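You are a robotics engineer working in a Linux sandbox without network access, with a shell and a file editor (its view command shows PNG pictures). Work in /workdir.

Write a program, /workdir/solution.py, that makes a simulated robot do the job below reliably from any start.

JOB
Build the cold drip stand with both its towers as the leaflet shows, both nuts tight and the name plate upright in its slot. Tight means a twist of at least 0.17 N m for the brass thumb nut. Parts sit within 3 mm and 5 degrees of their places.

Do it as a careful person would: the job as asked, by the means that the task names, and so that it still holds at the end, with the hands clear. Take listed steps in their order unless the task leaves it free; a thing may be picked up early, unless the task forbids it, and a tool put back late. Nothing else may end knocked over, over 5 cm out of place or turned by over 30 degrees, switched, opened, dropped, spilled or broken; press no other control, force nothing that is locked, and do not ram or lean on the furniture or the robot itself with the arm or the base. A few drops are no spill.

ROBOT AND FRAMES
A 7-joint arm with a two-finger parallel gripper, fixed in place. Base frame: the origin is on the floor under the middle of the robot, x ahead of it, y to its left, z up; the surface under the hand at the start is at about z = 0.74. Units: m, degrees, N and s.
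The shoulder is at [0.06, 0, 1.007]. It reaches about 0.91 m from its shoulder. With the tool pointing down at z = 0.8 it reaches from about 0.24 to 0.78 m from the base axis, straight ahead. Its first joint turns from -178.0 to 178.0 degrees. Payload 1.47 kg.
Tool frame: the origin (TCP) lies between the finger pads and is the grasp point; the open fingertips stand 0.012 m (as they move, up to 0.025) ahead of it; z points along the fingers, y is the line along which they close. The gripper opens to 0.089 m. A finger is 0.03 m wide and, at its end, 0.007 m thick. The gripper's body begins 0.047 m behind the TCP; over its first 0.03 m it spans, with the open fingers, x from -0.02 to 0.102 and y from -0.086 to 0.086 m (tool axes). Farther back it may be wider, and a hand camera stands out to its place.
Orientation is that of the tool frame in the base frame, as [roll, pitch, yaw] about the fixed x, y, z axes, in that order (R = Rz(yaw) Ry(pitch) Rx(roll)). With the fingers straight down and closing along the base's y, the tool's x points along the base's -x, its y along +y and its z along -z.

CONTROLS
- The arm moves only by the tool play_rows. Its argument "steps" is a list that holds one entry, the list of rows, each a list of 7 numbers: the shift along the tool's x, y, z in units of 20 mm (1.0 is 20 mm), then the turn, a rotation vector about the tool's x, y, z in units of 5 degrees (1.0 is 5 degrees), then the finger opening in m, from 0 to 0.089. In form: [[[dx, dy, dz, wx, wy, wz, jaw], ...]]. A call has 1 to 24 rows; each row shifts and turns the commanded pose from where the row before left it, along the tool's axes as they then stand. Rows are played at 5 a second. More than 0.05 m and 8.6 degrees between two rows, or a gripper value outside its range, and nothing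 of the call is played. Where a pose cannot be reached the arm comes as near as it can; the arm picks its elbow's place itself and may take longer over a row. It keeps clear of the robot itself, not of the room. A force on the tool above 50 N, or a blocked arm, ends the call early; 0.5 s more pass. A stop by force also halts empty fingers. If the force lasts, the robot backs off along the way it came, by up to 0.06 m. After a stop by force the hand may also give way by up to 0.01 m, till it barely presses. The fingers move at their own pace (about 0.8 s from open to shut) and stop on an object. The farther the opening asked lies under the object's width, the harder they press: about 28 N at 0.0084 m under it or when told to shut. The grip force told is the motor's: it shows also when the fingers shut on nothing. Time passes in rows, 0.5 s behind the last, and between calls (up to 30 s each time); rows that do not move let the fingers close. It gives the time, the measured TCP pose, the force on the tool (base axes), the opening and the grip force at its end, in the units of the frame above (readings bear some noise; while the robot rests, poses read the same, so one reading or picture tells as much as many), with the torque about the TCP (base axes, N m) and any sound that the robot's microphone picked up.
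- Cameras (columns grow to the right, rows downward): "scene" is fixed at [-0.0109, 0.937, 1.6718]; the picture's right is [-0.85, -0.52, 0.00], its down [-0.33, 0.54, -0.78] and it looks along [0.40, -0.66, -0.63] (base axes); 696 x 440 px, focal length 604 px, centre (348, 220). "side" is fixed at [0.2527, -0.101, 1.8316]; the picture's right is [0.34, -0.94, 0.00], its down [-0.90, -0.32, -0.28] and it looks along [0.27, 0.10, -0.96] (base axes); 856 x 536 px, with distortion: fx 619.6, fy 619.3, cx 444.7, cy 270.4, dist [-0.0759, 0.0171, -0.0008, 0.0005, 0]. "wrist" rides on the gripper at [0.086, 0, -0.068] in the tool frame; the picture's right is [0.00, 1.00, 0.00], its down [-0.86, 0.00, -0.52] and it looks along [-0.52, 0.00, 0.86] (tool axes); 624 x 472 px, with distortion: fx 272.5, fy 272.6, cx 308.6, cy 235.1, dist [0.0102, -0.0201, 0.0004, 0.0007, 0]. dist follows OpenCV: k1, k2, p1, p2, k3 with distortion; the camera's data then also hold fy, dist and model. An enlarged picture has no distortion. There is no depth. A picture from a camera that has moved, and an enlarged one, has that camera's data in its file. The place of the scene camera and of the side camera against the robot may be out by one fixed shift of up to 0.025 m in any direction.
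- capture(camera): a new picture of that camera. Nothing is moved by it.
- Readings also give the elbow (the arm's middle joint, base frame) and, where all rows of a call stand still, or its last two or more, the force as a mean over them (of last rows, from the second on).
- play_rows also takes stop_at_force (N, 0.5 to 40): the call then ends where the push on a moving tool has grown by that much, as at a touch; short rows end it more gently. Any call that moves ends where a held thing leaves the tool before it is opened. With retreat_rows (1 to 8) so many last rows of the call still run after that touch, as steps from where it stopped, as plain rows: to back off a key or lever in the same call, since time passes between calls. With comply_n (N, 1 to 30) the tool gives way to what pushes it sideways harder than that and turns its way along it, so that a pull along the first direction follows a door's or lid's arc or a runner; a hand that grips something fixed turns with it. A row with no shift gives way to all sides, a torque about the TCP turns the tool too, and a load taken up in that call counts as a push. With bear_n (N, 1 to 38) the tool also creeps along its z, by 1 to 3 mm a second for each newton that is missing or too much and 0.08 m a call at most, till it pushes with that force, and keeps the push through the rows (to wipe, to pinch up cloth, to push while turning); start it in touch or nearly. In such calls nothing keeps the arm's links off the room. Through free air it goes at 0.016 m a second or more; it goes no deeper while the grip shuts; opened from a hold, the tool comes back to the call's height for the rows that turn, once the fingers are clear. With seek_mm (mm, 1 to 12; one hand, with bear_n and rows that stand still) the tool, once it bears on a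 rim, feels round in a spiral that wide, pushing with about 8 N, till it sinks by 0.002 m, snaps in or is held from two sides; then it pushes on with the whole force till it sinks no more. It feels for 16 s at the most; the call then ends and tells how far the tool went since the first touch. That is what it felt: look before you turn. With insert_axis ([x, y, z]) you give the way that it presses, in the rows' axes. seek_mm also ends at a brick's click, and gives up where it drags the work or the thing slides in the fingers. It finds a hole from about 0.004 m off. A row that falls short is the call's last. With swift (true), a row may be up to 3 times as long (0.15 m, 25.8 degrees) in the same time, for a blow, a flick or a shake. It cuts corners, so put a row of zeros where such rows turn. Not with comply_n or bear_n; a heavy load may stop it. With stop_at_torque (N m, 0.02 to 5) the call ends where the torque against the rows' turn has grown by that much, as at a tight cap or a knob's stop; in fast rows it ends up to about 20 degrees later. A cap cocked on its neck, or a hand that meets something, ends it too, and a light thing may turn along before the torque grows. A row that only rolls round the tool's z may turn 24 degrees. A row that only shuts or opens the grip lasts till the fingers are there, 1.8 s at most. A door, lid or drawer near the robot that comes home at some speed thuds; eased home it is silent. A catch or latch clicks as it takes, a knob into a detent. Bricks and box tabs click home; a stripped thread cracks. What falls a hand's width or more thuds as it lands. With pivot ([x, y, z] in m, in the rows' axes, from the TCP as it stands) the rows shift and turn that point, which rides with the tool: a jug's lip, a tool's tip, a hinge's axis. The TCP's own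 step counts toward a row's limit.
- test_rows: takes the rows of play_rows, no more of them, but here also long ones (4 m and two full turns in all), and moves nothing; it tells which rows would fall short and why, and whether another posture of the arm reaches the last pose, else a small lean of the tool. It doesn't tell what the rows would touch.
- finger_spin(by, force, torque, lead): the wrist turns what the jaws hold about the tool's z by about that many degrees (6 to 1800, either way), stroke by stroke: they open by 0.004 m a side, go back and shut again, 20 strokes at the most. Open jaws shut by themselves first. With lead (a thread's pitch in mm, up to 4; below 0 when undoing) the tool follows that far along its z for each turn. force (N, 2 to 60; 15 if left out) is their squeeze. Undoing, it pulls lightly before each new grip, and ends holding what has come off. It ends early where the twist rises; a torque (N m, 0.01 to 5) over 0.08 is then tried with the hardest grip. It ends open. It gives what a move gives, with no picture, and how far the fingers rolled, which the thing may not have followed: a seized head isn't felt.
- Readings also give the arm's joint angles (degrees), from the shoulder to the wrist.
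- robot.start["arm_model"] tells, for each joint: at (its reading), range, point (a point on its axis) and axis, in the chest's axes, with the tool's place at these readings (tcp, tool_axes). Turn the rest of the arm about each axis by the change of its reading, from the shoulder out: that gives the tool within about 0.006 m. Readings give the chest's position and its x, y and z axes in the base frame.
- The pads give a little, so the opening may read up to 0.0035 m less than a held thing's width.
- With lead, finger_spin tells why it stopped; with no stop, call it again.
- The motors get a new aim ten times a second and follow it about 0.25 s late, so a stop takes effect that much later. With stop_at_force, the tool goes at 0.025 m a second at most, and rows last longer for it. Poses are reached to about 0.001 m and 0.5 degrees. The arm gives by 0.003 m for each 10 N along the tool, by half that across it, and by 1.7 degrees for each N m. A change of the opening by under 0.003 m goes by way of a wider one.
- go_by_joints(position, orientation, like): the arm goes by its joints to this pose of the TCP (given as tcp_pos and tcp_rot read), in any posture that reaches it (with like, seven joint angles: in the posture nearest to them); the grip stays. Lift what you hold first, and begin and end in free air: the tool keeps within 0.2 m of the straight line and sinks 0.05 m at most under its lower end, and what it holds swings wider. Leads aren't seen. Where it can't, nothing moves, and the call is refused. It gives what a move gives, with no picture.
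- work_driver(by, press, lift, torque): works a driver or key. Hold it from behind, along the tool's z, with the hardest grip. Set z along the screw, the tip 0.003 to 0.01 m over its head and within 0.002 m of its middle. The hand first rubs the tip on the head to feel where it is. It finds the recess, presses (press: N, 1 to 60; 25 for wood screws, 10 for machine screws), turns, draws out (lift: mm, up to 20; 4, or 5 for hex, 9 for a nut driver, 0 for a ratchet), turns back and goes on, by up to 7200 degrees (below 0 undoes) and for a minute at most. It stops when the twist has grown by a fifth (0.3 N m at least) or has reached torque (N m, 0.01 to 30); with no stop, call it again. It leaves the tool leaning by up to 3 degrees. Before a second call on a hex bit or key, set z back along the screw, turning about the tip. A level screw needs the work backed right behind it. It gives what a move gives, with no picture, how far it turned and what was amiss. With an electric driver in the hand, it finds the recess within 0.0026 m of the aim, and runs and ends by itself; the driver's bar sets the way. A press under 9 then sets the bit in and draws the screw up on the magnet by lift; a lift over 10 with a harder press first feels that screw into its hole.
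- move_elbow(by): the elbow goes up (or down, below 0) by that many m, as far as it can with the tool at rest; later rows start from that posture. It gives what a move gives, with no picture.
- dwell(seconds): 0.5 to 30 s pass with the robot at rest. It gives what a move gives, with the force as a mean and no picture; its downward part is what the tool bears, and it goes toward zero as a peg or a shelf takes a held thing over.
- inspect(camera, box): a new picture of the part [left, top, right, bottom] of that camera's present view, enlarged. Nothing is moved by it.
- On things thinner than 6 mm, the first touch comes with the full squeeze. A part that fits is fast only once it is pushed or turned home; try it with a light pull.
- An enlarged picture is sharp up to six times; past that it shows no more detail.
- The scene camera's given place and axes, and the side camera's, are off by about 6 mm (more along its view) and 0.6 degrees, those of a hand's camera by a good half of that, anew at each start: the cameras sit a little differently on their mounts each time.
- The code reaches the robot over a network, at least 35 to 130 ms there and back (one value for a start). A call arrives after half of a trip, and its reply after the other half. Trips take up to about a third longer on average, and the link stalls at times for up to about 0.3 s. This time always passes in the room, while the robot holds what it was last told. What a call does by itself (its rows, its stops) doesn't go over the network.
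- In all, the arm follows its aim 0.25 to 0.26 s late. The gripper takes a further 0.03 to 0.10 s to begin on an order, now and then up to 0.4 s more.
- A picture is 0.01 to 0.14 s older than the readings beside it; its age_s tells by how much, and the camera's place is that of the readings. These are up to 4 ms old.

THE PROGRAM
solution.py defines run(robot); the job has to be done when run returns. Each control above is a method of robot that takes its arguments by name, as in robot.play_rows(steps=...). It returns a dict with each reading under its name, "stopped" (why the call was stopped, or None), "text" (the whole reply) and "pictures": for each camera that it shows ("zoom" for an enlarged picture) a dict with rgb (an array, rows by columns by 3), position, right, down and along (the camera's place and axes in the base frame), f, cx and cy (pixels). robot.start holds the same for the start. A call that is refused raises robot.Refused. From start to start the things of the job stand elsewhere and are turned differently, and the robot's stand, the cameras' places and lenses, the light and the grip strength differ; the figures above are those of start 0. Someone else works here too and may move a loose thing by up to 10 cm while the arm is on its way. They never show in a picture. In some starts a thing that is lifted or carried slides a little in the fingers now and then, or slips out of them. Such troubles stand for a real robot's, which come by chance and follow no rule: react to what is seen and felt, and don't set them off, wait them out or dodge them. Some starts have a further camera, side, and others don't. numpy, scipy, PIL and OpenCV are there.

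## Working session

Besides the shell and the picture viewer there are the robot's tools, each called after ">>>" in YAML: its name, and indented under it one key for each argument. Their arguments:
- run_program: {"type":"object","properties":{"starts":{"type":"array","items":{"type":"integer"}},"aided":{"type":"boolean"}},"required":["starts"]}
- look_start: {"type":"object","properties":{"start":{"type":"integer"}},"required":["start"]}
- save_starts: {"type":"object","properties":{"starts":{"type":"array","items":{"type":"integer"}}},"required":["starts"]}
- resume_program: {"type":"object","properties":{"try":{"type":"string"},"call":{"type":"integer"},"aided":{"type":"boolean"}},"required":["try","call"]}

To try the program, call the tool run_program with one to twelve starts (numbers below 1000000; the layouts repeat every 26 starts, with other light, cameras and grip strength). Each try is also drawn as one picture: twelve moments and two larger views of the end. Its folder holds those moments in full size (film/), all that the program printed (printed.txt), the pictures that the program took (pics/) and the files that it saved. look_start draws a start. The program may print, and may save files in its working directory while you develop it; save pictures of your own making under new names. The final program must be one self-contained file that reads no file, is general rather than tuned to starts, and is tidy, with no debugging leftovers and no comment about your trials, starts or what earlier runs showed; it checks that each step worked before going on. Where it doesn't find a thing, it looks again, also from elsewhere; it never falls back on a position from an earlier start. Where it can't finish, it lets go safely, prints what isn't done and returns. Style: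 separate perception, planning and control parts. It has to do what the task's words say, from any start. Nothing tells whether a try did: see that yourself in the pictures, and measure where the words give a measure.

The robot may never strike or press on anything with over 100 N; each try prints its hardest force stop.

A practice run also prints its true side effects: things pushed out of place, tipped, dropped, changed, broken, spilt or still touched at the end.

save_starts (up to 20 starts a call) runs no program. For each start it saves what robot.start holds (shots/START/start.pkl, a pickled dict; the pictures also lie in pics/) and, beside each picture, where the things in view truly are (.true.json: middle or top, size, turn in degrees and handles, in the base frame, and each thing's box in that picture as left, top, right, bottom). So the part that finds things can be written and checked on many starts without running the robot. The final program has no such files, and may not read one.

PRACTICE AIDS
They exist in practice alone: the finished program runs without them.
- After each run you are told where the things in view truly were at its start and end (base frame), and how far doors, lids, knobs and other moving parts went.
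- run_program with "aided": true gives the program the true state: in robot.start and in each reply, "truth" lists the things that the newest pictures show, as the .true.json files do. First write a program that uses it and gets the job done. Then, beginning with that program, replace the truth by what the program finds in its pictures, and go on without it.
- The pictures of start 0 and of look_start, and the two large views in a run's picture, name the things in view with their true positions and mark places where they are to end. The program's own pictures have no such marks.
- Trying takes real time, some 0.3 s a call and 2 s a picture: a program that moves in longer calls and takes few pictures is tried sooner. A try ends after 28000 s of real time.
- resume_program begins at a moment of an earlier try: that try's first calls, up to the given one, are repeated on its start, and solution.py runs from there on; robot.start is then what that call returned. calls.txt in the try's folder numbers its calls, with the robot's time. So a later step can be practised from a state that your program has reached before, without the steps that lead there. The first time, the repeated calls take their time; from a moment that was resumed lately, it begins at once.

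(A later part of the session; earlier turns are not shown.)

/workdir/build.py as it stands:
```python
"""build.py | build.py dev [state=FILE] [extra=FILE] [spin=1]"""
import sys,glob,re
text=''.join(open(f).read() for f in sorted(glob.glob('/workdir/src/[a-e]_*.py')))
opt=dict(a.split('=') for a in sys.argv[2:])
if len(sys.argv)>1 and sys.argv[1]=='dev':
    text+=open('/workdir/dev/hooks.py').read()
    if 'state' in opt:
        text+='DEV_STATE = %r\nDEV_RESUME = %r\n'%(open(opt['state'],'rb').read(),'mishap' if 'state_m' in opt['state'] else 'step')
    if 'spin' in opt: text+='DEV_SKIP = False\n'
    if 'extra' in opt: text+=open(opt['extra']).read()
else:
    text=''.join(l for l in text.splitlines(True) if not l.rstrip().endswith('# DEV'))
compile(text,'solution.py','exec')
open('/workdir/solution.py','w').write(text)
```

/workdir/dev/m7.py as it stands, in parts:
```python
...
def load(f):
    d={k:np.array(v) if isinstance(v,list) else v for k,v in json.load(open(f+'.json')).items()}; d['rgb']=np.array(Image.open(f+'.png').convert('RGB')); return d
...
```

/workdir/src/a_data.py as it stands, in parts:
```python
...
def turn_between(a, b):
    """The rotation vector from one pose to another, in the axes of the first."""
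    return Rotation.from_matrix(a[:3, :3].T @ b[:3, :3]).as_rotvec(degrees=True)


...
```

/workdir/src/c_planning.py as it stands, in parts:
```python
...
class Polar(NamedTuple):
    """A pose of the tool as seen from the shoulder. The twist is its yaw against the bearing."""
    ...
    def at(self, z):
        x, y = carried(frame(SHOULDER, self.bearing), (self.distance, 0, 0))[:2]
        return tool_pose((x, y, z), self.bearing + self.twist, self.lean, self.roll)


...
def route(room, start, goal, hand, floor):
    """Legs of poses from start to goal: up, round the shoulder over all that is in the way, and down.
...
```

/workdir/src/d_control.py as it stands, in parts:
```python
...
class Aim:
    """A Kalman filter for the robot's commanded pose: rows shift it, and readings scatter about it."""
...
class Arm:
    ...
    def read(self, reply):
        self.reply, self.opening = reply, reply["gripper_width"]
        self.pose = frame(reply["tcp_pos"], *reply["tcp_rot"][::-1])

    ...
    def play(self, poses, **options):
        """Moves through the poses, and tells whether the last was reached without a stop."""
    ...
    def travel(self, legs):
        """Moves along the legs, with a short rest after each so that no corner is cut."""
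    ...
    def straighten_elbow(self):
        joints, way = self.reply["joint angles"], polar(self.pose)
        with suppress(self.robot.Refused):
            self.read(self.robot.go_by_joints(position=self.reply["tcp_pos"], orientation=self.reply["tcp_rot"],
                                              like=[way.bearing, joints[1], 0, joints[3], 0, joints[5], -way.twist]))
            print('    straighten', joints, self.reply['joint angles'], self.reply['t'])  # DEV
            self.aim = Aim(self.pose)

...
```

```bash
cd /workdir; python3 dev/tab.py 017_start5 017_start8 017_start11 017_start14 | cut -c1-250; awk '/== step 12/{n++} n==1' runs/017_start9/printed.txt | cut -c1-210 | head -40
```

```text
#### 017_start5
 [528.09,344.11],-44.936 stock 20 of 20 (move) L.80
 0 plate   (move) L.91 L.99 H.87 s6.9 SEEK s-0.2 S[-0.5,0.1].96 => [0.6,0.5] t0.0 .98
 1 carafe  L.79 H.62[0.3,0] s0.3 S[-0.4,0.2].95 => [0.2,0.1] t0.3 .78
 2 carafe  (move) L.78 L.76 H.59[0.3,3.2] s0.1 S[-1.1,-0.4].66 => [0.5,-0.4] t0.4 .71
 3 column  L.93 H.80[-0.3,0] s-0.6 H.75[-0.3,0] s-0.8 S[-4.9,0.1].73 => [0.6,-0.6] t0.2 .57
 4 column  L.90 H.80[-0.3,-0.4] s0.4 S[0.1,-0.2].49 => [0.8,-0.3] t0.1 .64
 5 shelf   L.95 H.81[-0.3,4.2] s-0.6 S[-1.8,0.3].24 => [-0.1,-0.5] t0.2 .87
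 6 nut     L.93 H.81 s-0.0 T8,0.27,0.2,0.22] S[-0.2,2.].81 => [-0.4,0.3] t0.2 .94
 7 nut     L.85 H.89[0,0.4] s-0.4 T,0.21,0.28,0.27] S[0.6,1.3].79 => [-0.2,0.2] t0.1 .90
 8 glass   L.70 H.75[-0.3,0.4] s18.6 SEEK s-0.5 S[-0.1,-0.3].20 => [-0.6,-0.5] t0.2 .81
 9 glass   (move) L.67 L.72 H.69[0.3,0] s-0.3 S[-0.3,-0.3].27 => [-0.6,0.3] t0.2 .75
10 basket  L.95 H.88 s-0.2 S[-0.7,-0.2].18 => [-0.7,-0.2] t0.2 .96
11 basket  L.93 H.84[0.6,-0] s-0.2 S[-0.4,-0.4].25 => [-1.2,-0.1] t0.3 .95
12 disc    L.80 H.58[-0.3,0] s-0.0 d-0.6 S[-0.5,-0.3].14 => [-1.1,-1.9] t0.6 .59
13 disc    L.85 H.56[-0.9,0] s-0.2 d-0.6 S[-0.3,-0.6].27 => [-1.1,1.] t0.5 .51
14 valve   L.90 H.86 s0.6 S[-2.,-0.6].19 => [-0.8,-0.7] t0.2 .89
15 valve   (move) L.90 L.91 H.81[0.3,0] s0.5 S[1.9,-0.8].19 => [-1.3,0.1] t0.4 .87
16 tank    L.74 H.62[0,1.2] s-0.3 S[-0.1,-0.5].31 => [-0.5,-1.3] t0.1 .82
17 tank    L.75 H.62 s-0.2 S[2.5,-0.6].22 => [-1.1,0.7] t0.0 .77
18 lid     L.93 H.90[0.3,0] s-0.4 S[-0.9,-0.5].24 => [-0.6,-1.1] t0.2 .90
19 lid     (move) L.90 L.91 H.82 s-0.1 S[2.3,-0.7].30 => [-2.,0.] t0.1 .88
#### 017_start8
 [421.97,379.58],-44.974 stock 20 of 20
 0 plate   L.99 H.94[0,0.4] s-0.2 S[0.5,-0.1].96 => [0.3,0.2] t0.5 .99
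 1 carafe  L.74 H.71[-0.6,0] s0.0 S[-0.4,0.1].95 => [-0.2,-0.2] t0.5 .70
 2 carafe  L.77 H.60[0,0.8] s-0.2 S[-0.9,-0.2].72 => [0.4,-0.3] t0.3 .71
 3 column  L.94 H.85[-0.3,0] s0.0 H.82 s-0.1 H.82[-0.3,0] s0.1 !!the column doesn't go into its place. [421.75,379.46],-44.945 stock 17 of 17
 3 column  L.91 H.82[-0.3,0] s-0.1 S[-4.7,0.2].67 => [1.2,-0.1] t0.2 .65
 4 column  (move) L.94 L.93 H.89 s-0.4 H.88 s-0.3 S[0.1,0.].49 => [0.5,0.4] t0.3 .65
 5 shelf   L.94 H.81[0,0.3] s-0.2 S[3.8,0.3].23 => [-0.,0.2] t0.1 .84
 6 nut     L.91 H.86[0.3,0] s-0.1 T,0.18,0.25,0.23] S[-1.1,1.8].89 => [-0.,0.1] t0.2 .82
 7 nut     L.92 H.90 s0.1 T8,0.2,0.26,0.22] S[3.7,1.7].84 => [0.,-0.1] t0.2 .94
 8 glass   L.72 H.74[-0.3,0.4] s-0.3 S[0.3,-0.2].21 => [-0.5,0.2] t0.3 .77
 9 glass   (move) L.74 L.73 H.72[-0.3,0] s-0.3 S[2.5,-0.2].32 => [-0.3,0.4] t0.4 .76
10 basket  L.93 H.82[-0.6,-0] s-0.5 S[-4.3,-0.5].17 => [-0.,0.9] t0.1 .91
11 basket  L.93 H.80[0,3.1] s-0.5 S[3.,-0.3].34 => [-0.3,0.8] t0.1 .93
12 disc    L.81 H.58 s-0.0 d-0.7 S[0.2,-0.3].18 => [-1.3,-1.4] t0.8 .62
13 disc    (move) L.80 L.83 H.54[-0.6,-1.2] s-0.4 d-0.8 S[3.2,-0.2].34 => [-0.9,0.3] t0.4 .53
14 valve   L.90 H.87 s0.3 S[0.2,-0.1].20 => [0.2,1.8] t0.2 .88
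15 valve   L.94 H.81[-0.3,0] s0.4 S[2.9,-0.5].23 => [-1.2,1.7] t0.4 .85
16 tank    L.79 H.70[-0.6,0] s-0.4 S[0.8,-0.5].29 => [0.1,2.5] t0.2 .80
17 tank    (move) L.82 L.79 H.67[-0.3,0] s-0.1 S[3.2,-0.7].31 => [-0.6,2.5] t0.2 .75
18 lid     L.88 H.95 s0.0 S[0.2,-0.7].20 => [-0.,3.5] t0.2 .91
19 lid     (move) L.89 L.91 H.86 s-0.3 S[-0.5,-0.5].20 => [-1.3,2.7] t0.4 .92
#### 017_start11
 [516.99,70.31],-89.991 stock 20 of 20
 0 plate   L.96 H.83[0.3,0] s-0.2 S[-0.2,-0.1].97 => [0.1,0.5] t0.4 .99
 1 carafe  L.82 H.69[0.3,0] s0.3 S[0.,0.].96 => [0.1,0.8] t0.3 .76
 2 carafe  L.75 H.52[0,-0.4] s0.3 S[-1.2,-0.3].61 => [-0.1,0.1] t0.3 .73
 3 column  L.88 H.82 s-0.0 H.80 s-0.1 H.82[-0.3,0] s0.1 !!the column doesn't go into its place. [516.89,70.49],-89.987 stock 17 of 17
 3 column  L.91 H.74[-0.3,0] s-0.2 S[-5.3,-0.].82 => [0.6,0.] t0.3 .59
 4 column  L.93 H.82[-0.3,0] s-0.6 S[0.1,-0.2].47 => [0.6,-0.2] t0.1 .62
 5 shelf   L.95 H.81[-0.3,0.3] s-0.2 S[-1.,0.4].26 => [-0.3,0.4] t0.1 .85
 6 nut     L.85 H.77 s6.7 SEEK s-1.0 T,0.24,0.27,0.29] S[-2.4,1.3].82 => [-0.3,-0.2] t0.1 .85
 7 nut     L.90 H.92 s-0.3 T[0.29,0.21,0.21] S[0.1,4.].84 => [-0.2,0.4] t0.3 .83
 8 glass   (move) L.56 L.68 H.72[-0.6,0] s-0.1 S[-3.1,0.4].35 => [-0.8,-0.4] t0.3 .91
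 9 glass   (move) L.72 L.75 H.67[-0.3,0] s-0.1 S[3.,-0.3].23 => [-0.1,0.6] t0.2 .78
10 basket  L.94 H.80[0.3,0.8] s0.1 S[1.3,5.3].17 => [-1.3,0.5] t0.3 .91
11 basket  L.94 H.85 s-0.1 S[3.2,4.6].35 => [-0.2,0.5] t0.3 .92
12 disc    L.85 H.51[-0.3,0] s-0.9 d-0.6 S[-1.4,4.7].17 => [0.1,0.1] t0.3 .55
13 disc    L.83 H.52 s0.5 d-0.6 S[3.1,4.3].25 => [-0.5,0.7] t0.1 .56
14 valve   L.90 H.80[-0.3,0.4] s-0.1 S[3.3,-0.5].14 => [-1.1,1.5] t0.3 .92
15 valve   L.88 !!the drip valve slipped out of the fingers. [516.5,70.66],-89.912 stock 5 of 5 [
15 valve   L.94 H.85 s0.3 S[-0.5,0.4].22 => [0.5,0.7] t0.2 .94
16 tank    L.79 H.69[-0.3,0.4] s-0.2 S[-3.8,0.6].40 => [-2.4,0.8] t0.2 .80
17 tank    L.84 H.69[-0.3,0] s-0.1 S[-0.6,0.7].17 => [0.2,0.8] t0.3 .82
18 lid     L.91 H.79[-0.3,0] s-0.2 S[-3.3,0.9].43 => [-2.9,0.9] t0.4 .88
19 lid     L.91 H.89 s-0.1 S[-0.6,0.9].15 => [0.3,1.1] t0.3 .91
#### 017_start14
 [467.05,120.19],-89.950 stock 20 of 20 (move) L.90 (move) L.91
 0 plate   L.97 H.95[0.3,0] s6.7 SEEK s-0.3 S[-0.1,-0.].97 => [1.,-0.] t0.1 .95
 1 carafe  L.79 H.70 s0.2 S[0.,-0.].96 => [0.5,0.7] t0.3 .81
 2 carafe  L.72 H.55[0.3,-0.4] s0.4 S[-1.6,-0.4].58 => [-0.6,-0.5] t0.1 .72
 3 column  L.93 H.67[-0.3,0] s-0.7 S[-4.,0.1].81 => [0.4,0.3] t0.1 .57
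 4 column  L.95 H.76[-0.3,0] s-0.1 H.79[-0.3,0] s-0.4 S[-0.1,-0.3].55 => [0.3,-0.9] t0.1 .63
 5 shelf   L.95 H.79[-0.3,-0.1] s11.1 s11.1 SEEK s-0.2 S[-0.8,0.2].25 => [-0.5,0.3] t0.1 .84
 6 nut     L.92 H.84 s-0.3 T5,0.2,0.19,0.27] S[-3.3,1.1].76 => [-0.7,-0.2] t0.1 .86
 7 nut     L.87 H.87 s-0.3 T8,0.24,0.2,0.28] S[4.9,1.7].85 => [-0.5,-0.1] t0.4 .80
 8 glass   L.82 H.72[-0.3,0] s0.1 S[-0.1,-0.2].48 => [-0.4,-0.2] t0.1 .90
 9 glass   L.76 H.67 s-0.3 S[-0.2,-0.1].20 => [-1.,-0.] t0.2 .88
10 basket  L.90 H.74[-0.3,-0] s-0.1 S[-3.2,-0.1].39 => [0.1,0.6] t0.2 .84
11 basket  (move) L.91 L.90 H.76[-0.3,-0] s-0.3 S[-0.1,0.2].18 => [-0.7,0.2] t0.1 .86
12 disc    L.86 H.54[0.6,0] s0.1 d-0.8 S[-3.1,0.4].39 => [1.7,0.5] t0.6 .50
13 disc    L.84 H.62[0,-0.4] s1.2 d-0.6 S[-0.1,-0.2].20 => [0.8,-1.4] t0.7 .51
14 valve   L.95 H.85 s0.2 S[-3.,-0.2].36 => [-1.7,1.6] t0.1 .94
15 valve   L.92 H.85[0.3,0] s0.4 S[-0.3,-0.1].16 => [0.3,-0.1] t0.2 .94
16 tank    L.81 H.70 s0.1 S[-3.4,0.2].37 => [-1.8,1.9] t0.1 .81
17 tank    L.83 H.70 s-0.0 S[1.1,0.].17 => [1.1,-0.4] t0.2 .83
18 lid     L.90 H.84 s-0.4 S[-3.,0.1].40 => [-2.7,-0.4] t0.3 .87
19 lid     L.89 H.81[-0.3,0] s-0.1 S[-0.2,0.1].18 => [0.3,-0.8] t0.2 .89
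== step 12 spreader disc t 737.9 cpu 71
   travel      t742 n13 [ 578.3 -385.4  802.3] err [-2.1  0.   0.6] F [-0.1, -0.6, -0.1] w 29.7/0 J3 -6 J7 -84  
   shot 62
    locate spreader disc [ 581.6 -385.8] shift 1.3 score 0.90 colour 0.4
   pick        t743 n2 [ 581.8 -385.2  788.3] err [0.2 0.6 0.6] F [0.3, -0.3, 0.7] w 29.7/0 J3 -6 J7 -85  
   feel_toward t744 n4 [ 581.  -386.1  771.8] err [-0.6 -0.3 -0.1] F [0.4, -0.8, -0.1] w 29.7/0 J3 -6 J7 -85  
   set_jaw     t746 n1 [ 581.1 -386.1  772. ] err [-0.4 -0.2  0.1] F [-0.4, -1.0, 0.5] w 13.0/28 J3 -6 J7 -85  
   rise        t747 n3 [ 581.8 -386.2  802.2] err [ 0.3 -0.3  0.5] F [0.8, -0.3, -0.5] w 13.0/28 J3 -6 J7 -85  
   travel      t750 n11 [ 517.4 -289.5  982.6] err [ 1.2 -0.8  0.6] F [-0.1, 0.6, -0.1] w 13.0/28 J3 -5 J7 -78  
   shot 63
    hold 0.67 [0. 0. 0.] pitch 0.0
   trim        t751 n3 [ 518.5 -288.   961.9] err [ 2.3  0.7 -1.1] F [-0.3, 0.1, -0.2] w 13.0/28 J3 -5 J7 -78  
   trim        t752 n1 [ 514.2 -289.1  963.3] err [-2.  -0.4  0.3] F [-0.2, 0.9, -0.8] w 13.0/28 J3 -5 J7 -79  
   trim        t753 n1 [ 515.7 -288.1  962.1] err [-0.5  0.6 -0.9] F [0.5, 0.1, -0.5] w 13.0/28 J3 -5 J7 -78  
   trim        t754 n1 [ 516.4 -289.4  964. ] err [ 0.2 -0.7  1. ] F [0.8, -1.0, -0.7] w 13.0/28 J3 -5 J7 -78  
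   feel_toward t755 n2 [ 516.8 -289.6  958.9] err [ 0.4 -0.2  4.4] F [-0.7, 0.1, 0.7] w 13.0/28 J3 -5 J7 -78 stopped in row 2: the force on the tool changed by as much as was aske 
    short 4.4 [ 0.6 -1.1]
   seek        t773 n3 [ 511.6 -285.5  939.4] err [ -5.2   4.1 -19.5] F [3.4, -4.2, 8.2] w 13.0/28 J3 -5 J7 -79  
   feel_toward t774 n4 [ 512.1 -284.7  939.5] err [  0.5   0.8 -15. ] F [1.0, -1.4, 0.2] w 13.0/28 J3 -5 J7 -79 stopped in row 2: the force on the tool changed by as much as was aske 
    short -15.0 [-3.8  3.5]
   set_jaw     t780 n1 [ 512.3 -284.6  939.8] err [0.2 0.1 0.3] F [1.0, 0.9, 1.8] w 17.2/0 J3 -5 J7 -79  
   rise        t781 n3 [ 511.4 -285.2  953.2] err [-0.9 -0.6 -1.5] F [0.3, 0.3, -1.5] w 17.2/0 J3 -5 J7 -79  
   set_jaw     t782 n1 [ 511.9 -285.3  953.9] err [ 0.  -0.4 -0.2] F [0.8, 0.6, 0.8] w 12.9/28 J3 -5 J7 -79  
   feel_toward t783 n2 [ 511.6 -285.1  945.7] err [-0.3 -0.1 -0.6] F [1.3, -0.4, -0.4] w 12.9/28 J3 -5 J7 -79  
    disc -4.6
   feel_toward t784 n1 [ 511.6 -285.1  945.8] err [-0.3 -0.1 -0.5] F [1.6, -0.3, 0.0] w 12.9/28 J3 -5 J7 -79  
    disc -4.5
Looking again: the spreader disc doesn't lie flat.
!! mishap m1 t 783.6
   set_jaw     t785 n1 [ 511.6 -285.1  946.3] err [-0.2 -0.1  0.1] F [0.2, -0.9, -0.6] w 25.0/0 J3 -5 J7 -79  
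   rise        t788 n12 [ 511.3 -284.7  995.5] err [-0.5  0.3 -0.7] F [0.6, -0.8, -1.3] w 25.0/0 J3 -5 J7 -79  
   set_jaw     t789 n1 [ 511.2 -284.6  996. ] err [-0.5  0.4 -0.1] F [-0.4, 0.0, 0.2] w 88.7/0 J3 -5 J7 -79  
   travel      t793 n16 [ 617.7   44.  1080.9] err [ 0.8 -0.6 -0.7] F [0.9, -0.2, -0.3] w 88.7/0 J3 7 J7 0  
   shot 64
   travel      t796 n14 [ 417.4 -132.9 1079.5] err [ 0.6  0.4 -2.1] F [-0.3, 0.2, 0.3] w 88.7/0 J3 -4 J7 2  
   shot 65
   travel      t799 n12 [ 241.6 -305.4 1084.7] err [0.9 0.6 3.1] F [-0.1, -0.6, -0.9] w 88.7/0 J3 -17 J7 12  
   shot 66
   travel      t803 n13 [  67.1 -504.5 1084.5] err [-1.7 -1.6  2.9] F [-0.7, 0.4, 1.3] w 88.7/0 J3 -40 J7 6  
   shot 67
```

```bash
cd /workdir; sed -n 300,312p runs/017_start9/calls.txt | cut -c1-300; grep -n -B8 -A3 "short" runs/017_start14/printed.txt | grep -E "trim|feel|short|travel" | cut -c1-120 | sed -n 1,70p
```

```text
300 753.6 s play_rows
301 754.7 s play_rows
302 773.0 s play_rows
303 774.1 s play_rows
304 779.6 s play_rows
305 780.8 s play_rows
306 781.9 s play_rows
307 782.9 s play_rows
308 783.6 s play_rows
309 784.6 s play_rows
310 787.5 s play_rows
311 788.9 s play_rows
312 792.7 s play_rows
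65-   travel      t144 n14 [414.9 119.2 833.7] err [ 2.8 -0.2 -0.6] F [1.0, 0.9, -0.3] w 9.8/28 J3 -9 J7 110  
68-   trim        t145 n3 [413.2 119.5 816.7] err [ 1.1 -0.2  1.4] F [0.3, -0.7, 0.0] w 9.8/28 J3 -8 J7 110  
69-   trim        t146 n1 [412.2 119.1 814.5] err [ 0.1 -0.6 -0.8] F [1.0, -0.5, -0.5] w 9.8/28 J3 -8 J7 110  
70-   trim        t147 n1 [411.8 120.2 815.1] err [-0.3  0.5 -0.2] F [-0.1, 0.0, 1.2] w 9.8/28 J3 -8 J7 110  
71-   feel_toward t148 n4 [411.4 119.7 809. ] err [-0.5 -0.3 11.6] F [-0.2, 0.6, 0.8] w 9.8/28 J3 -8 J7 110 stopped in r
72:    short 6.7 [-0.6 -0.1]
74-   feel_toward t153 n1 [411.9 118.4 802. ] err [0.1 0.  4.7] F [0.8, 0.3, 1.4] w 9.8/28 J3 -8 J7 110 stopped in row 1
75:    short -0.3 [-0.3 -1.4]
90-   travel      t169 n16 [468.3 164.7 856.8] err [1.3 0.6 1.1] F [-0.3, -0.5, -2.9] w 55.5/28 J3 -2 J7 112  
93-   trim        t171 n3 [466.3 164.9 836.8] err [-0.7  0.8  0.1] F [0.0, 0.3, -2.0] w 55.5/28 J3 -2 J7 112  
94-   trim        t172 n1 [467.  163.8 835.9] err [-0.  -0.3 -0.8] F [-0.3, 0.2, -3.1] w 55.5/28 J3 -2 J7 112  
95-   feel_toward t173 n4 [467.4 163.9 825.9] err [ 0.4 -0.   4.8] F [0.0, -0.2, -2.7] w 55.5/28 J3 -2 J7 111 stopped in
96:    short 0.2 [ 0.4 -0.2]
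111-   travel      t193 n24 [523.   32.6 918.9] err [ 1.8 -0.6 -0.2] F [-0.1, 0.4, -3.0] w 55.7/28 J3 4 J7 -31  
112-   travel      t195 n11 [466.6  77.1 857. ] err [-0.5 -0.6 -0.1] F [-0.1, -0.2, -2.8] w 55.7/28 J3 6 J7 -79  
115-   trim        t197 n3 [467.6  76.5 837.6] err [ 0.5 -0.9 -0.1] F [-0.1, -0.5, -2.0] w 55.7/28 J3 6 J7 -80  
116-   trim        t198 n1 [466.9  77.7 838.1] err [-0.2  0.3  0.4] F [-0.9, 0.2, -3.6] w 55.7/27 J3 6 J7 -79  
117-   feel_toward t200 n4 [466.4  77.9 827.1] err [-0.6  0.3  5.6] F [-0.2, 0.2, -2.2] w 55.7/28 J3 6 J7 -79 stopped in
118:    short 0.4 [-0.8  0.4]
133-   travel      t216 n12 [465.8 229.2 997.7] err [-1.2  1.2  0.2] F [-0.1, 0.1, -0.6] w 27.0/28 J3 16 J7 -61  
136-   trim        t217 n3 [467.2 228.3 978.3] err [ 0.2  0.  -0.2] F [0.2, -0.1, -0.2] w 27.0/28 J3 16 J7 -61  
137-   feel_toward t222 n24 [467.4 227.7 864. ] err [ 0.4 -0.6  1.8] F [-0.9, -0.2, 0.2] w 27.0/28 J3 15 J7 -59  
138-   feel_toward t224 n3 [467.5 227.6 851.8] err [ 0.5 -0.7  4.1] F [-0.1, -0.6, 0.2] w 27.0/28 J3 15 J7 -58 stopped i
139:    short -0.7 [ 0.5 -0.8]
155-   travel      t243 n15 [ 469.7   13.  1000.1] err [2.6 0.2 1.1] F [-0.1, -0.3, -0.4] w 27.3/28 J3 -2 J7 -88  
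158-   trim        t244 n3 [467.9  12.5 979.8] err [ 0.8 -0.6 -0.2] F [-0.9, -0.3, 0.5] w 27.3/27 J3 -3 J7 -88  
159-   trim        t245 n1 [467.3  13.4 979.6] err [ 0.2  0.3 -0.4] F [0.2, 0.4, 0.1] w 27.3/28 J3 -2 J7 -88  
160-   feel_toward t250 n24 [466.7  12.5 865.1] err [-0.5 -0.7  1.4] F [-0.4, 0.6, -0.4] w 27.3/28 J3 -3 J7 -88  
161-   feel_toward t252 n3 [467.2  13.3 853.9] err [-0.   0.1  4.7] F [-1.4, -2.3, 8.1] w 27.3/28 J3 -3 J7 -88  
162:    short -0.1 [0.2 0.2]
169-   trim        t266 n3 [466.4  11.9 981.4] err [-0.7 -1.5  1.4] F [-0.4, -0.1, -0.4] w 27.3/28 J3 -3 J7 -88  
170-   trim        t266 n1 [467.7  13.6 980.2] err [0.6 0.2 0.2] F [-0.5, 0.2, -0.9] w 27.3/28 J3 -3 J7 -88  
171-   trim        t267 n1 [466.5  14.  980.2] err [-0.6  0.6  0.2] F [-0.5, 0.5, -0.2] w 27.3/28 J3 -3 J7 -88  
172-   trim        t268 n1 [467.8  13.7 980.1] err [0.7 0.3 0.1] F [-0.3, 0.4, -0.1] w 27.3/28 J3 -3 J7 -88  
173-   feel_toward t273 n24 [467.5  13.3 862.6] err [-0.3 -0.4 -1. ] F [-1.3, -2.7, 1.2] w 27.3/28 J3 -3 J7 -89  
174-   feel_toward t275 n3 [467.1  13.5 853.6] err [-0.7 -0.2  4.6] F [-0.3, -2.2, 1.7] w 27.3/28 J3 -3 J7 -89 stopped i
175:    short -0.4 [0.1 0.3]
190-   travel      t291 n17 [466.5 121.  932.9] err [-0.6  0.9  0.3] F [-0.4, 0.2, -1.1] w 58.0/28 J3 5 J7 -74  
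193-   trim        t292 n3 [465.8 120.1 913.9] err [-1.2 -0.3  0.4] F [-0.8, 0.0, -1.2] w 58.0/28 J3 5 J7 -74  
194-   trim        t293 n1 [466.6 120.8 913.7] err [-0.4  0.4  0.2] F [-0.8, -0.6, -1.5] w 58.0/28 J3 5 J7 -74  
195-   feel_toward t295 n8 [468.8 120.4 894.6] err [ 2.  -0.2 16.2] F [-0.8, -0.5, 0.2] w 58.0/28 J3 5 J7 -74 stopped in
196:    short 11.1 [1.8 0. ]
197-   feel_toward t296 n4 [468.7 120.4 894.6] err [-0.1  0.  16.1] F [0.5, 0.4, 0.1] w 58.0/28 J3 5 J7 -74 stopped in r
198:    short 11.1 [ 1.6 -0. ]
200-   feel_toward t302 n1 [467.8 121.1 883.3] err [0.2 0.  4.8] F [-0.2, -0.9, 0.0] w 58.0/27 J3 5 J7 -74 stopped in ro
201:    short -0.2 [0.8 0.8]
216-   travel      t317 n9 [466.4 228.3 937.9] err [-0.6 -0.1 -0.3] F [-0.3, -0.5, -0.3] w 24.0/28 J3 13 J7 -61  
219-   trim        t318 n3 [467.2 227.4 918.7] err [ 0.2 -1.  -0.5] F [-0.7, 0.2, -0.9] w 24.0/28 J3 13 J7 -61  
220-   trim        t319 n1 [467.5 229.2 919. ] err [ 0.5  0.8 -0.2] F [0.1, 0.5, 0.2] w 24.0/28 J3 13 J7 -60  
221-   trim        t320 n1 [466.8 228.9 918.7] err [-0.2  0.5 -0.5] F [1.0, -0.4, -0.2] w 24.0/28 J3 13 J7 -60  
222-   feel_toward t321 n4 [466.6 228.9 906.9] err [-0.3  0.2  4.5] F [1.5, -0.2, 0.6] w 23.4/28 J3 13 J7 -60 stopped in
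223:    short -0.3 [-0.4  0.5]
254-   travel      t492 n17 [466.9  13.4 937.3] err [-0.2  0.4 -1.2] F [0.2, -0.3, 0.0] w 24.1/28 J3 -3 J7 -87  
257-   trim        t493 n3 [466.4  13.8 918.3] err [-0.7  0.8 -1.2] F [0.7, -0.2, -0.4] w 24.1/28 J3 -3 J7 -88  
258-   trim        t494 n1 [466.7  12.4 919.4] err [-0.4 -0.6 -0.1] F [0.4, -0.5, -1.3] w 24.1/28 J3 -3 J7 -88  
259-   trim        t495 n1 [467.8  13.1 919.5] err [0.7 0.1 0. ] F [0.0, -1.3, -0.2] w 24.1/28 J3 -3 J7 -88  
260-   trim        t496 n1 [466.6  12.3 920.4] err [-0.5 -0.7  0.9] F [0.0, 0.3, -0.6] w 24.1/27 J3 -3 J7 -88  
261-   feel_toward t497 n4 [467.1  13.5 907.2] err [0.5 1.2 4.7] F [-1.1, 2.3, 1.2] w 24.1/28 J3 -3 J7 -88 stopped in ro
262:    short -0.3 [0.  0.5]
291-   travel      t667 n23 [467.4 162.4 950.6] err [ 0.4 -1.9 -0.5] F [0.1, -0.2, -0.7] w 56.2/28 J3 15 J7 -69  
294-   trim        t668 n3 [467.9 163.8 931.9] err [ 0.9 -0.8 -0.2] F [0.4, -0.8, -0.8] w 56.2/28 J3 15 J7 -69  
295-   trim        t669 n1 [467.1 165.7 932.7] err [0.1 1.1 0.6] F [-1.0, -0.6, -0.7] w 56.2/28 J3 15 J7 -69  
296-   trim        t670 n1 [467.  164.3 931.3] err [-0.  -0.3 -0.8] F [-0.2, -0.2, -0.9] w 56.2/28 J3 15 J7 -69  
297-   feel_toward t672 n6 [467.7 165.3 909.2] err [0.7 0.9 4.8] F [-0.7, 0.1, 0.5] w 56.2/28 J3 15 J7 -68 stopped in ro
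298:    short 0.1 [1.1 0.9]
313-   travel      t692 n22 [465.4  77.  951.6] err [-1.7 -0.   0.6] F [0.7, -0.1, -0.5] w 55.6/28 J3 9 J7 -81  
316-   trim        t694 n3 [466.   76.1 932.4] err [-1.1 -0.9  0.4] F [-0.1, -0.1, -0.8] w 55.6/28 J3 9 J7 -81  
317-   trim        t694 n1 [466.9  77.  931.5] err [-0.2 -0.  -0.5] F [0.8, 0.5, -0.9] w 55.6/28 J3 9 J7 -80  
318-   feel_toward t696 n6 [467.3  77.7 908.7] err [0.3 0.7 4.5] F [-0.3, 0.1, 1.2] w 55.6/28 J3 9 J7 -80 stopped in row
319:    short -0.3 [0.2 0.7]
```

```bash
cd /workdir; cat > dev/x6.py <<'E'

def run(robot):
    arm = Arm(robot); log = []
    g = Polar(.47, 10, 80).at(1.12)
    arm.travel(route(None, arm.pose, g, arm.hand, 1.0)); arm.play([g] * 3)
    cmd = np.zeros(3); p0 = arm.pose.copy()
    def go(tag, d, rows=1, still=0, **o):
        nonlocal cmd
        r = robot.play_rows(steps=[[[d[0] / 20 / rows, d[1] / 20 / rows, d[2] / 20 / rows, 0, 0, 0, .089]] * rows + [[0] * 6 + [.089]] * still], **o)
        arm.read(r); cmd = cmd + d
        log.append((tag, cmd.copy(), (np.linalg.inv(g) @ arm.pose)[:3, 3] * 1000, turn_between(g, arm.pose), r['joint angles'], r['t']))
    for rep in range(3):
        for i in range(15): go('A', (0, 0, 3))
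        go('up', (0, 0, -45), 3)
    for rep in range(2):
        for i in range(15): go('B', (0, 0, 3), stop_at_force=5)
        go('up', (0, 0, -45), 3)
    for i in range(20): go('C', (0, 0, 1))
    for i in range(8): go('D', (0, 0, 0))
    for i in range(20): go('E', (0, 0, .3))
    go('up', (0, 0, -26), 2)
    for i in range(15): go('F', (0, 0, 3), rows=6)
    go('up', (0, 0, -45), 3)
    for i in range(15): go('G', (0, 0, 3), still=4)
    go('up', (0, 0, -45), 3)
    for i in range(20): go('H', (1 - 2 * (i % 2), 0, 0))
    for i in range(15): go('I', (0, 0, 3), comply_n=20)
    pickle.dump(log, open('log.pkl', 'wb')); print('\n' * 1000)
E
python3 build.py dev extra=dev/x6.py
```

```text
(no output)
```

>>> run_program:
  starts: [9]

```text
start 9: the program ran to its end; ended at 187 s after 199 calls; force stops 0; side effects: none; picture: runs/018_start9/film.png
truly, at the start (base frame, m): amber carafe middle [0.726, -0.13, 0.777], turned 49.0 degrees; wooden column middle [0.762, -0.26, 0.788], turned 33.0 degrees; clear brew glass middle [0.574, 0.08, 0.774], turned 65.0 degrees; steel filter basket middle [0.66, 0.123, 0.762], turned 151.0 degrees; white spreader disc middle [0.581, -0.386, 0.748], turned -115.0 degrees; black drip valve middle [0.855, 0.024, 0.754], turned 165.0 degrees; blue water tank middle [0.868, -0.244, 0.769], turned -162.0 degrees; wooden tank lid middle [0.629, -0.154, 0.752], turned 49.0 degrees; amber carafe middle [0.291, -0.687, 0.777], turned 137.0 degrees; wooden column middle [0.285, -0.329, 0.788], turned -35.0 degrees; clear brew glass middle [0.217, -0.477, 0.774], turned 169.0 degrees; steel filter basket middle [0.644, -0.315, 0.762], turned -59.0 degrees; white spreader disc middle [0.39, -0.575,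 0.748], turned 110.0 degrees; black drip valve middle [0.164, -0.362, 0.754], turned 0.0 degrees; blue water tank middle [0.342, -0.487, 0.769], turned 144.0 degrees; wooden tank lid middle [0.487, -0.456, 0.752], turned 37.0 degrees
truly, at the end (base frame, m): amber carafe middle [0.726, -0.13, 0.777], turned 49.0 degrees; wooden column middle [0.762, -0.26, 0.788], turned 33.0 degrees; clear brew glass middle [0.574, 0.08, 0.774], turned 65.0 degrees; steel filter basket middle [0.66, 0.123, 0.762], turned 151.0 degrees; white spreader disc middle [0.581, -0.386, 0.748], turned -115.0 degrees; black drip valve middle [0.855, 0.024, 0.754], turned 165.0 degrees; blue water tank middle [0.868, -0.244, 0.769], turned -162.0 degrees; wooden tank lid middle [0.629, -0.154, 0.752], turned 49.0 degrees; amber carafe middle [0.291, -0.687, 0.777], turned 137.0 degrees; wooden column middle [0.285, -0.329, 0.788], turned -35.0 degrees; clear brew glass middle [0.217, -0.477, 0.774], turned 169.0 degrees; steel filter basket middle [0.644, -0.315, 0.762], turned -59.0 degrees; white spreader disc middle [0.39, -0.575, 0.748], turned 110.0 degrees; black drip valve middle [0.164, -0.362, 0.754], turned 0.0 degrees; blue water tank middle [0.342, -0.487, 0.769], turned 144.0 degrees; wooden tank lid middle [0.487, -0.456, 0.752], turned 37.0 degrees
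   travel      t5 n24 [ 523.  -127.6 1057. ] err [ 1.7 -0.1 -1.5] F [0.1, 1.0, 0.0] w 88.8/0 J3 26 J7 -26  
   travel      t8 n11 [ 520.4   81.8 1120. ] err [-2.5  0.2  0. ] F [-0.7, 0.7, 0.2] w 88.8/0 J3 36 J7 -81  
   run         t9 n3 [ 523.1   81.2 1120.2] err [ 0.2 -0.4  0.2] F [0.0, -0.4, 0.7] w 88.8/0 J3 36 J7 -80
```

```bash
cd /workdir; python3 - <<'E'
import pickle,numpy as np,glob
np.set_printoptions(suppress=True,precision=2,linewidth=200)
L=pickle.load(open(sorted(glob.glob('runs/*_start9/log.pkl'))[-1],'rb'))
for tag in 'ABCDEFGHI':
    e=np.array([m-c for t,c,m,r,j,_ in L if t==tag]); r=np.array([r for t,c,m,r,j,_ in L if t==tag])
    d=e-e.mean(0)
    print(tag,len(e),'mean',e.mean(0),'std',e.std(0),'ac1',(d[1:]*d[:-1]).mean(0)/d.var(0),'diff rms',np.diff(e,axis=0).std(0),'rot std',r.std(0))
for tag in 'ACE':
    print(tag); print(np.array([m-c for t,c,m,r,j,_ in L if t==tag]).T[:2].round(1))
E
```

```text
A 45 mean [-0.06  2.07 -0.05] std [0.67 0.71 0.55] ac1 [0.57 0.62 0.34] diff rms [0.63 0.58 0.62] rot std [0.05 0.   0.04]
B 30 mean [ 0.32  1.98 -0.25] std [0.45 0.4  0.46] ac1 [0.3  0.59 0.06] diff rms [0.51 0.37 0.64] rot std [0.05 0.   0.04]
C 20 mean [0.09 2.25 0.19] std [0.41 0.35 0.44] ac1 [0.16 0.38 0.18] diff rms [0.54 0.41 0.51] rot std [0.05 0.   0.03]
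D 8 mean [-0.1   2.34 -0.6 ] std [0.03 0.   0.  ] ac1 [-0.18   inf   nan] diff rms [0.05 0.   0.  ] rot std [0. 0. 0.]
E 20 mean [-0.    2.16 -0.77] std [0.34 0.36 0.49] ac1 [ 0.15 -0.14  0.53] diff rms [0.46 0.56 0.5 ] rot std [0.04 0.   0.02]
F 15 mean [ 0.17  1.92 -0.01] std [0.52 0.5  0.49] ac1 [ 0.1   0.35 -0.29] diff rms [0.72 0.59 0.79] rot std [0.05 0.   0.04]
G 15 mean [ 0.02  1.92 -0.25] std [0.49 0.52 0.37] ac1 [0.58 0.61 0.43] diff rms [0.47 0.49 0.38] rot std [0. 0. 0.]
H 20 mean [0.21 2.01 0.09] std [0.52 0.4  0.46] ac1 [0.51 0.44 0.12] diff rms [0.53 0.4  0.61] rot std [0.02 0.   0.05]
I 15 mean [ 0.41  2.58 -0.29] std [0.17 0.22 0.31] ac1 [ 0.22  0.33 -0.62] diff rms [0.2  0.25 0.57] rot std [0.05 0.   0.  ]
A
[[-0.5 -0.3 -0.4 -1.5 -0.  -0.2 -0.3 -0.9 -0.3 -0.5 -0.7 -0.5  0.7  0.3 -0.6  0.2  0.1  0.3  1.4  1.3  0.3  0.4 -0.  -0.2 -0.1  0.1  0.2 -0.8 -0.4 -1.3 -1.  -1.  -0.4 -0.8  0.6 -0.2  0.3 -0.3  0.1
   1.1  0.9  0.7  1.1  0.8  0.2]
 [ 0.4  0.5  0.5  1.1  1.4  2.2  2.2  2.   2.   2.3  2.1  2.3  2.6  2.3  2.   1.9  1.8  2.3  2.4  2.1  2.2  2.1  3.1  3.2  3.1  3.4  3.4  1.9  2.1  1.1  1.5  1.4  1.9  1.8  0.8  2.3  1.4  2.4  2.3
   1.6  2.6  2.7  2.4  2.6  1.5]]
C
[[ 0.5 -0.8 -0.5  0.4  0.2  0.4  0.6  0.2  0.4  0.4  0.1 -0.   0.5  0.2  0.2  0.2 -0.  -0.  -1.   0.1]
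 [ 2.1  1.8  1.6  2.   1.9  2.1  2.1  2.1  2.   1.9  3.   2.9  1.8  2.3  2.4  2.5  2.6  2.5  2.2  2.3]]
E
[[-0.1 -0.1 -0.1  0.5 -0.  -0.   0.5  0.3 -0.1 -0.1  0.2  1.1 -0.3 -0.2 -0.2 -0.2 -0.2 -0.2 -0.3 -0.3]
 [ 2.3  2.3  2.3  1.4  2.3  2.2  1.5  1.5  2.3  2.3  1.3  2.7  2.3  2.2  2.2  2.2  2.2  2.2  2.3  2.3]]<stdin>:7: RuntimeWarning: divide by zero encountered in divide
<stdin>:7: RuntimeWarning: invalid value encountered in divide
```

```bash
cd /workdir; cat > dev/x6.py <<'E'

def run(robot):
    arm = Arm(robot); log = []
    rng = np.random.default_rng(1)
    for g in (Polar(.47, 10, 80).at(1.12), Polar(.57, -20, -80).at(1.08)):
        arm.travel(route(None, arm.aim.pose, g, arm.hand, 1.0)); arm.straighten_elbow(); arm.play([g] * 3)
        cmd = np.zeros(3)
        def go(tag, d, rows=1, still=0, **o):
            nonlocal cmd
            r = robot.play_rows(steps=[[[d[0] / 20 / rows, d[1] / 20 / rows, d[2] / 20 / rows, 0, 0, 0, .089]] * rows + [[0] * 6 + [.089]] * still], **o)
            arm.read(r); cmd = cmd + d
            log.append((tag, cmd.copy(), (np.linalg.inv(g) @ arm.pose)[:3, 3] * 1000, turn_between(g, arm.pose), r['joint angles'], r['t']))
        for tag, o in (('A', dict(stop_at_force=5)), ('B', dict(stop_at_force=5, comply_n=20)), ('C', dict(comply_n=20))):
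            for rep in range(3):
                for i in range(10): go(tag, (0, 0, 4), **o)
                go('up', (0, 0, -40), 3)
        for tag, o in (('D', dict(stop_at_force=5)), ('E', dict(stop_at_force=5, comply_n=20))):
            for rep in range(2):
                for i in range(12): go(tag, np.r_[rng.normal(0, .6, 2) - cmd[:2], 3], **o)
                go('up', (0, 0, -36), 3)
        arm.aim = Aim(arm.pose)
    pickle.dump(log, open('log.pkl', 'wb')); print('\n' * 1000)
E
python3 build.py dev extra=dev/x6.py
```

```text
(no output)
```

>>> run_program:
  starts: [9]

```text
start 9: the program ran to its end; ended at 257 s after 310 calls; force stops 0; side effects: none; picture: runs/019_start9/film.png
truly, at the start (base frame, m): amber carafe middle [0.726, -0.13, 0.777], turned 49.0 degrees; wooden column middle [0.762, -0.26, 0.788], turned 33.0 degrees; clear brew glass middle [0.574, 0.08, 0.774], turned 65.0 degrees; steel filter basket middle [0.66, 0.123, 0.762], turned 151.0 degrees; white spreader disc middle [0.581, -0.386, 0.748], turned -115.0 degrees; black drip valve middle [0.855, 0.024, 0.754], turned 165.0 degrees; blue water tank middle [0.868, -0.244, 0.769], turned -162.0 degrees; wooden tank lid middle [0.629, -0.154, 0.752], turned 49.0 degrees; amber carafe middle [0.291, -0.687, 0.777], turned 137.0 degrees; wooden column middle [0.285, -0.329, 0.788], turned -35.0 degrees; clear brew glass middle [0.217, -0.477, 0.774], turned 169.0 degrees; steel filter basket middle [0.644, -0.315, 0.762], turned -59.0 degrees; white spreader disc middle [0.39, -0.575, 0.748], turned 110.0 degrees; black drip valve middle [0.164, -0.362, 0.754], turned 0.0 degrees; blue water tank middle [0.342, -0.487, 0.769], turned 144.0 degrees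; wooden tank lid middle [0.487, -0.456, 0.752], turned 37.0 degrees
truly, at the end (base frame, m): amber carafe middle [0.726, -0.13, 0.777], turned 49.0 degrees; wooden column middle [0.762, -0.26, 0.788], turned 33.0 degrees; clear brew glass middle [0.574, 0.08, 0.774], turned 65.0 degrees; steel filter basket middle [0.66, 0.123, 0.762], turned 151.0 degrees; white spreader disc middle [0.581, -0.386, 0.748], turned -115.0 degrees; black drip valve middle [0.855, 0.024, 0.754], turned 165.0 degrees; blue water tank middle [0.868, -0.244, 0.769], turned -162.0 degrees; wooden tank lid middle [0.629, -0.154, 0.752], turned 49.0 degrees; amber carafe middle [0.291, -0.687, 0.777], turned 137.0 degrees; wooden column middle [0.285, -0.329, 0.788], turned -35.0 degrees; clear brew glass middle [0.217, -0.477, 0.774], turned 169.0 degrees; steel filter basket middle [0.644, -0.315, 0.762], turned -59.0 degrees; white spreader disc middle [0.39, -0.575, 0.748], turned 110.0 degrees; black drip valve middle [0.164, -0.362, 0.754], turned 0.0 degrees; blue water tank middle [0.342, -0.487, 0.769], turned 144.0 degrees; wooden tank lid middle [0.487, -0.456, 0.752], turned 37.0 degrees
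   travel      t5 n24 [ 522.9 -127.6 1056.5] err [ 1.6 -0.1 -2. ] F [0.1, 1.0, -0.1] w 88.8/0 J3 26 J7 -26  
   travel      t8 n11 [ 521.    82.3 1120.3] err [-1.9  0.7  0.3] F [-0.7, 0.8, 0.5] w 88.8/0 J3 36 J7 -80  
    straighten [-26.2, -1.3, 35.7, 93.0, 0.8, 88.0, -80.4] [-26.2, -1.3, 35.7, 92.9, 0.8, 88.1, -80.4] 9.6
   run         t11 n3 [ 523.4   81.5 1119.5] err [ 0.5 -0.1 -0.5] F [0.5, -0.6, -0.8] w 88.8/0 J3 36 J7 -80  
   travel      t135 n24 [ 599.7 -194.1 1080. ] err [4.1 0.9 0. ] F [-1.0, 0.0, -0.1] w 88.8/0 J3 2 J7 80  
   travel      t136 n1 [ 599.5 -194.3 1079.9] err [ 3.9  0.7 -0.1] F [0.8, 0.2, -0.2] w 88.8/0 J3 2 J7 80  
    straighten [-21.0, 20.7, 1.6, 71.6, -0.7, 87.8, 80.0] [-21.0, 20.7, 1.6, 71.6, -0.7, 87.8, 80.0] 136.9
   run         t138 n3 [ 595.4 -195.3 1080.2] err [-0.2 -0.3  0.2] F [-0.9, -0.6, -0.9] w 88.8/0 J3 2 J7 80
```

```bash
cd /workdir; python3 - <<'E'
import pickle,numpy as np,glob
np.set_printoptions(suppress=True,precision=2,linewidth=200)
LL=pickle.load(open(sorted(glob.glob('runs/*_start9/log.pkl'))[-1],'rb'))
for L in (LL[:len(LL)//2],LL[len(LL)//2:]):
  for tag in 'ABCDE':
    e=np.array([m-c for t,c,m,r,j,_ in L if t==tag]); ts=np.array([q[-1] for q in L if q[0]==tag])
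    d=e-e.mean(0)
    print(tag,len(e),'mean',e.mean(0),'std',e.std(0),'ac1',(d[1:]*d[:-1]).mean(0)/d.var(0),'diff rms',np.diff(e,axis=0).std(0),'dt',np.median(np.diff(ts)).round(1))
print(np.array([j for t,c,m,r,j,_ in LL if t=='A'])[:12]); print(np.array([j for t,c,m,r,j,_ in LL if t=='B'])[:12])
E
```

```text
A 30 mean [-0.33  0.36  0.51] std [0.66 0.52 0.49] ac1 [0.67 0.49 0.05] diff rms [0.55 0.53 0.67] dt 0.8
B 30 mean [-1.27  2.01  0.77] std [0.26 0.48 0.5 ] ac1 [0.65 0.87 0.49] diff rms [0.22 0.2  0.51] dt 0.8
C 30 mean [-1.28  1.78  2.5 ] std [0.43 0.69 1.3 ] ac1 [0.78 0.87 0.83] diff rms [0.28 0.31 0.75] dt 0.8
D 24 mean [-0.93  2.53  3.42] std [0.49 0.39 0.55] ac1 [0.09 0.16 0.37] diff rms [0.68 0.49 0.62] dt 0.8
E 24 mean [-1.11  3.68  5.62] std [0.35 0.32 0.31] ac1 [-0.02 -0.05 -0.18] diff rms [0.5  0.46 0.48] dt 0.8
A 30 mean [ 0.13 -0.16  0.24] std [0.55 0.51 0.55] ac1 [-0.    0.14  0.18] diff rms [0.79 0.67 0.67] dt 0.8
B 30 mean [ 1.24 -2.65 -0.11] std [1.02 0.54 0.37] ac1 [0.92 0.78 0.25] diff rms [0.35 0.34 0.43] dt 0.8
C 30 mean [ 3.86 -2.65  0.89] std [0.41 0.26 0.35] ac1 [0.82 0.45 0.08] diff rms [0.25 0.28 0.47] dt 0.8
D 24 mean [ 3.71 -2.69  0.5 ] std [0.65 0.47 0.48] ac1 [0.4  0.31 0.11] diff rms [0.68 0.57 0.65] dt 0.8
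E 24 mean [ 3.22 -3.28  0.73] std [0.36 0.35 0.43] ac1 [0.03 0.23 0.33] diff rms [0.48 0.44 0.52] dt 0.8
[[-26.2  -1.1  35.6  93.6   0.7  87.3 -80.4]
 [-26.2  -1.3  35.5  94.4   0.8  86.6 -80.5]
 [-26.2  -1.5  35.4  95.2   0.9  86.  -80.6]
 [-26.2  -1.7  35.3  96.3   1.   85.1 -80.8]
 [-26.1  -1.5  35.4  96.6   0.9  84.6 -80.7]
 [-26.1  -1.6  35.3  97.4   1.   83.9 -80.7]
 [-26.   -1.9  35.2  98.3   1.2  83.3 -80.8]
 [-26.   -2.   35.1  99.1   1.2  82.5 -80.9]
 [-26.   -2.   35.1  99.7   1.2  81.9 -80.9]
 [-25.9  -2.1  35.1 100.5   1.3  81.2 -80.9]
 [-25.3  -1.1  34.9  93.6   0.7  87.3 -80.3]
 [-25.3  -1.2  34.8  94.4   0.8  86.6 -80.4]]
[[-23.9  -0.7  33.4  93.4   0.5  87.2 -80.4]
 [-23.9  -0.9  33.3  94.2   0.5  86.5 -80.5]
 [-23.9  -1.   33.3  95.    0.6  85.9 -80.5]
 [-23.9  -1.2  33.2  95.8   0.7  85.2 -80.6]
 [-23.9  -1.3  33.1  96.6   0.8  84.4 -80.6]
 [-23.8  -1.4  33.1  97.3   0.8  83.9 -80.7]
 [-23.8  -1.5  33.   98.1   0.9  83.1 -80.7]
 [-23.8  -1.6  33.   98.8   0.9  82.4 -80.8]
 [-23.8  -1.6  33.   99.4   0.9  81.9 -80.8]
 [-23.7  -1.7  32.9 100.2   1.   81.2 -80.8]
 [-23.2  -0.7  32.7  93.2   0.4  87.4 -80.3]
 [-23.2  -0.9  32.6  94.1   0.5  86.6 -80.4]]
```

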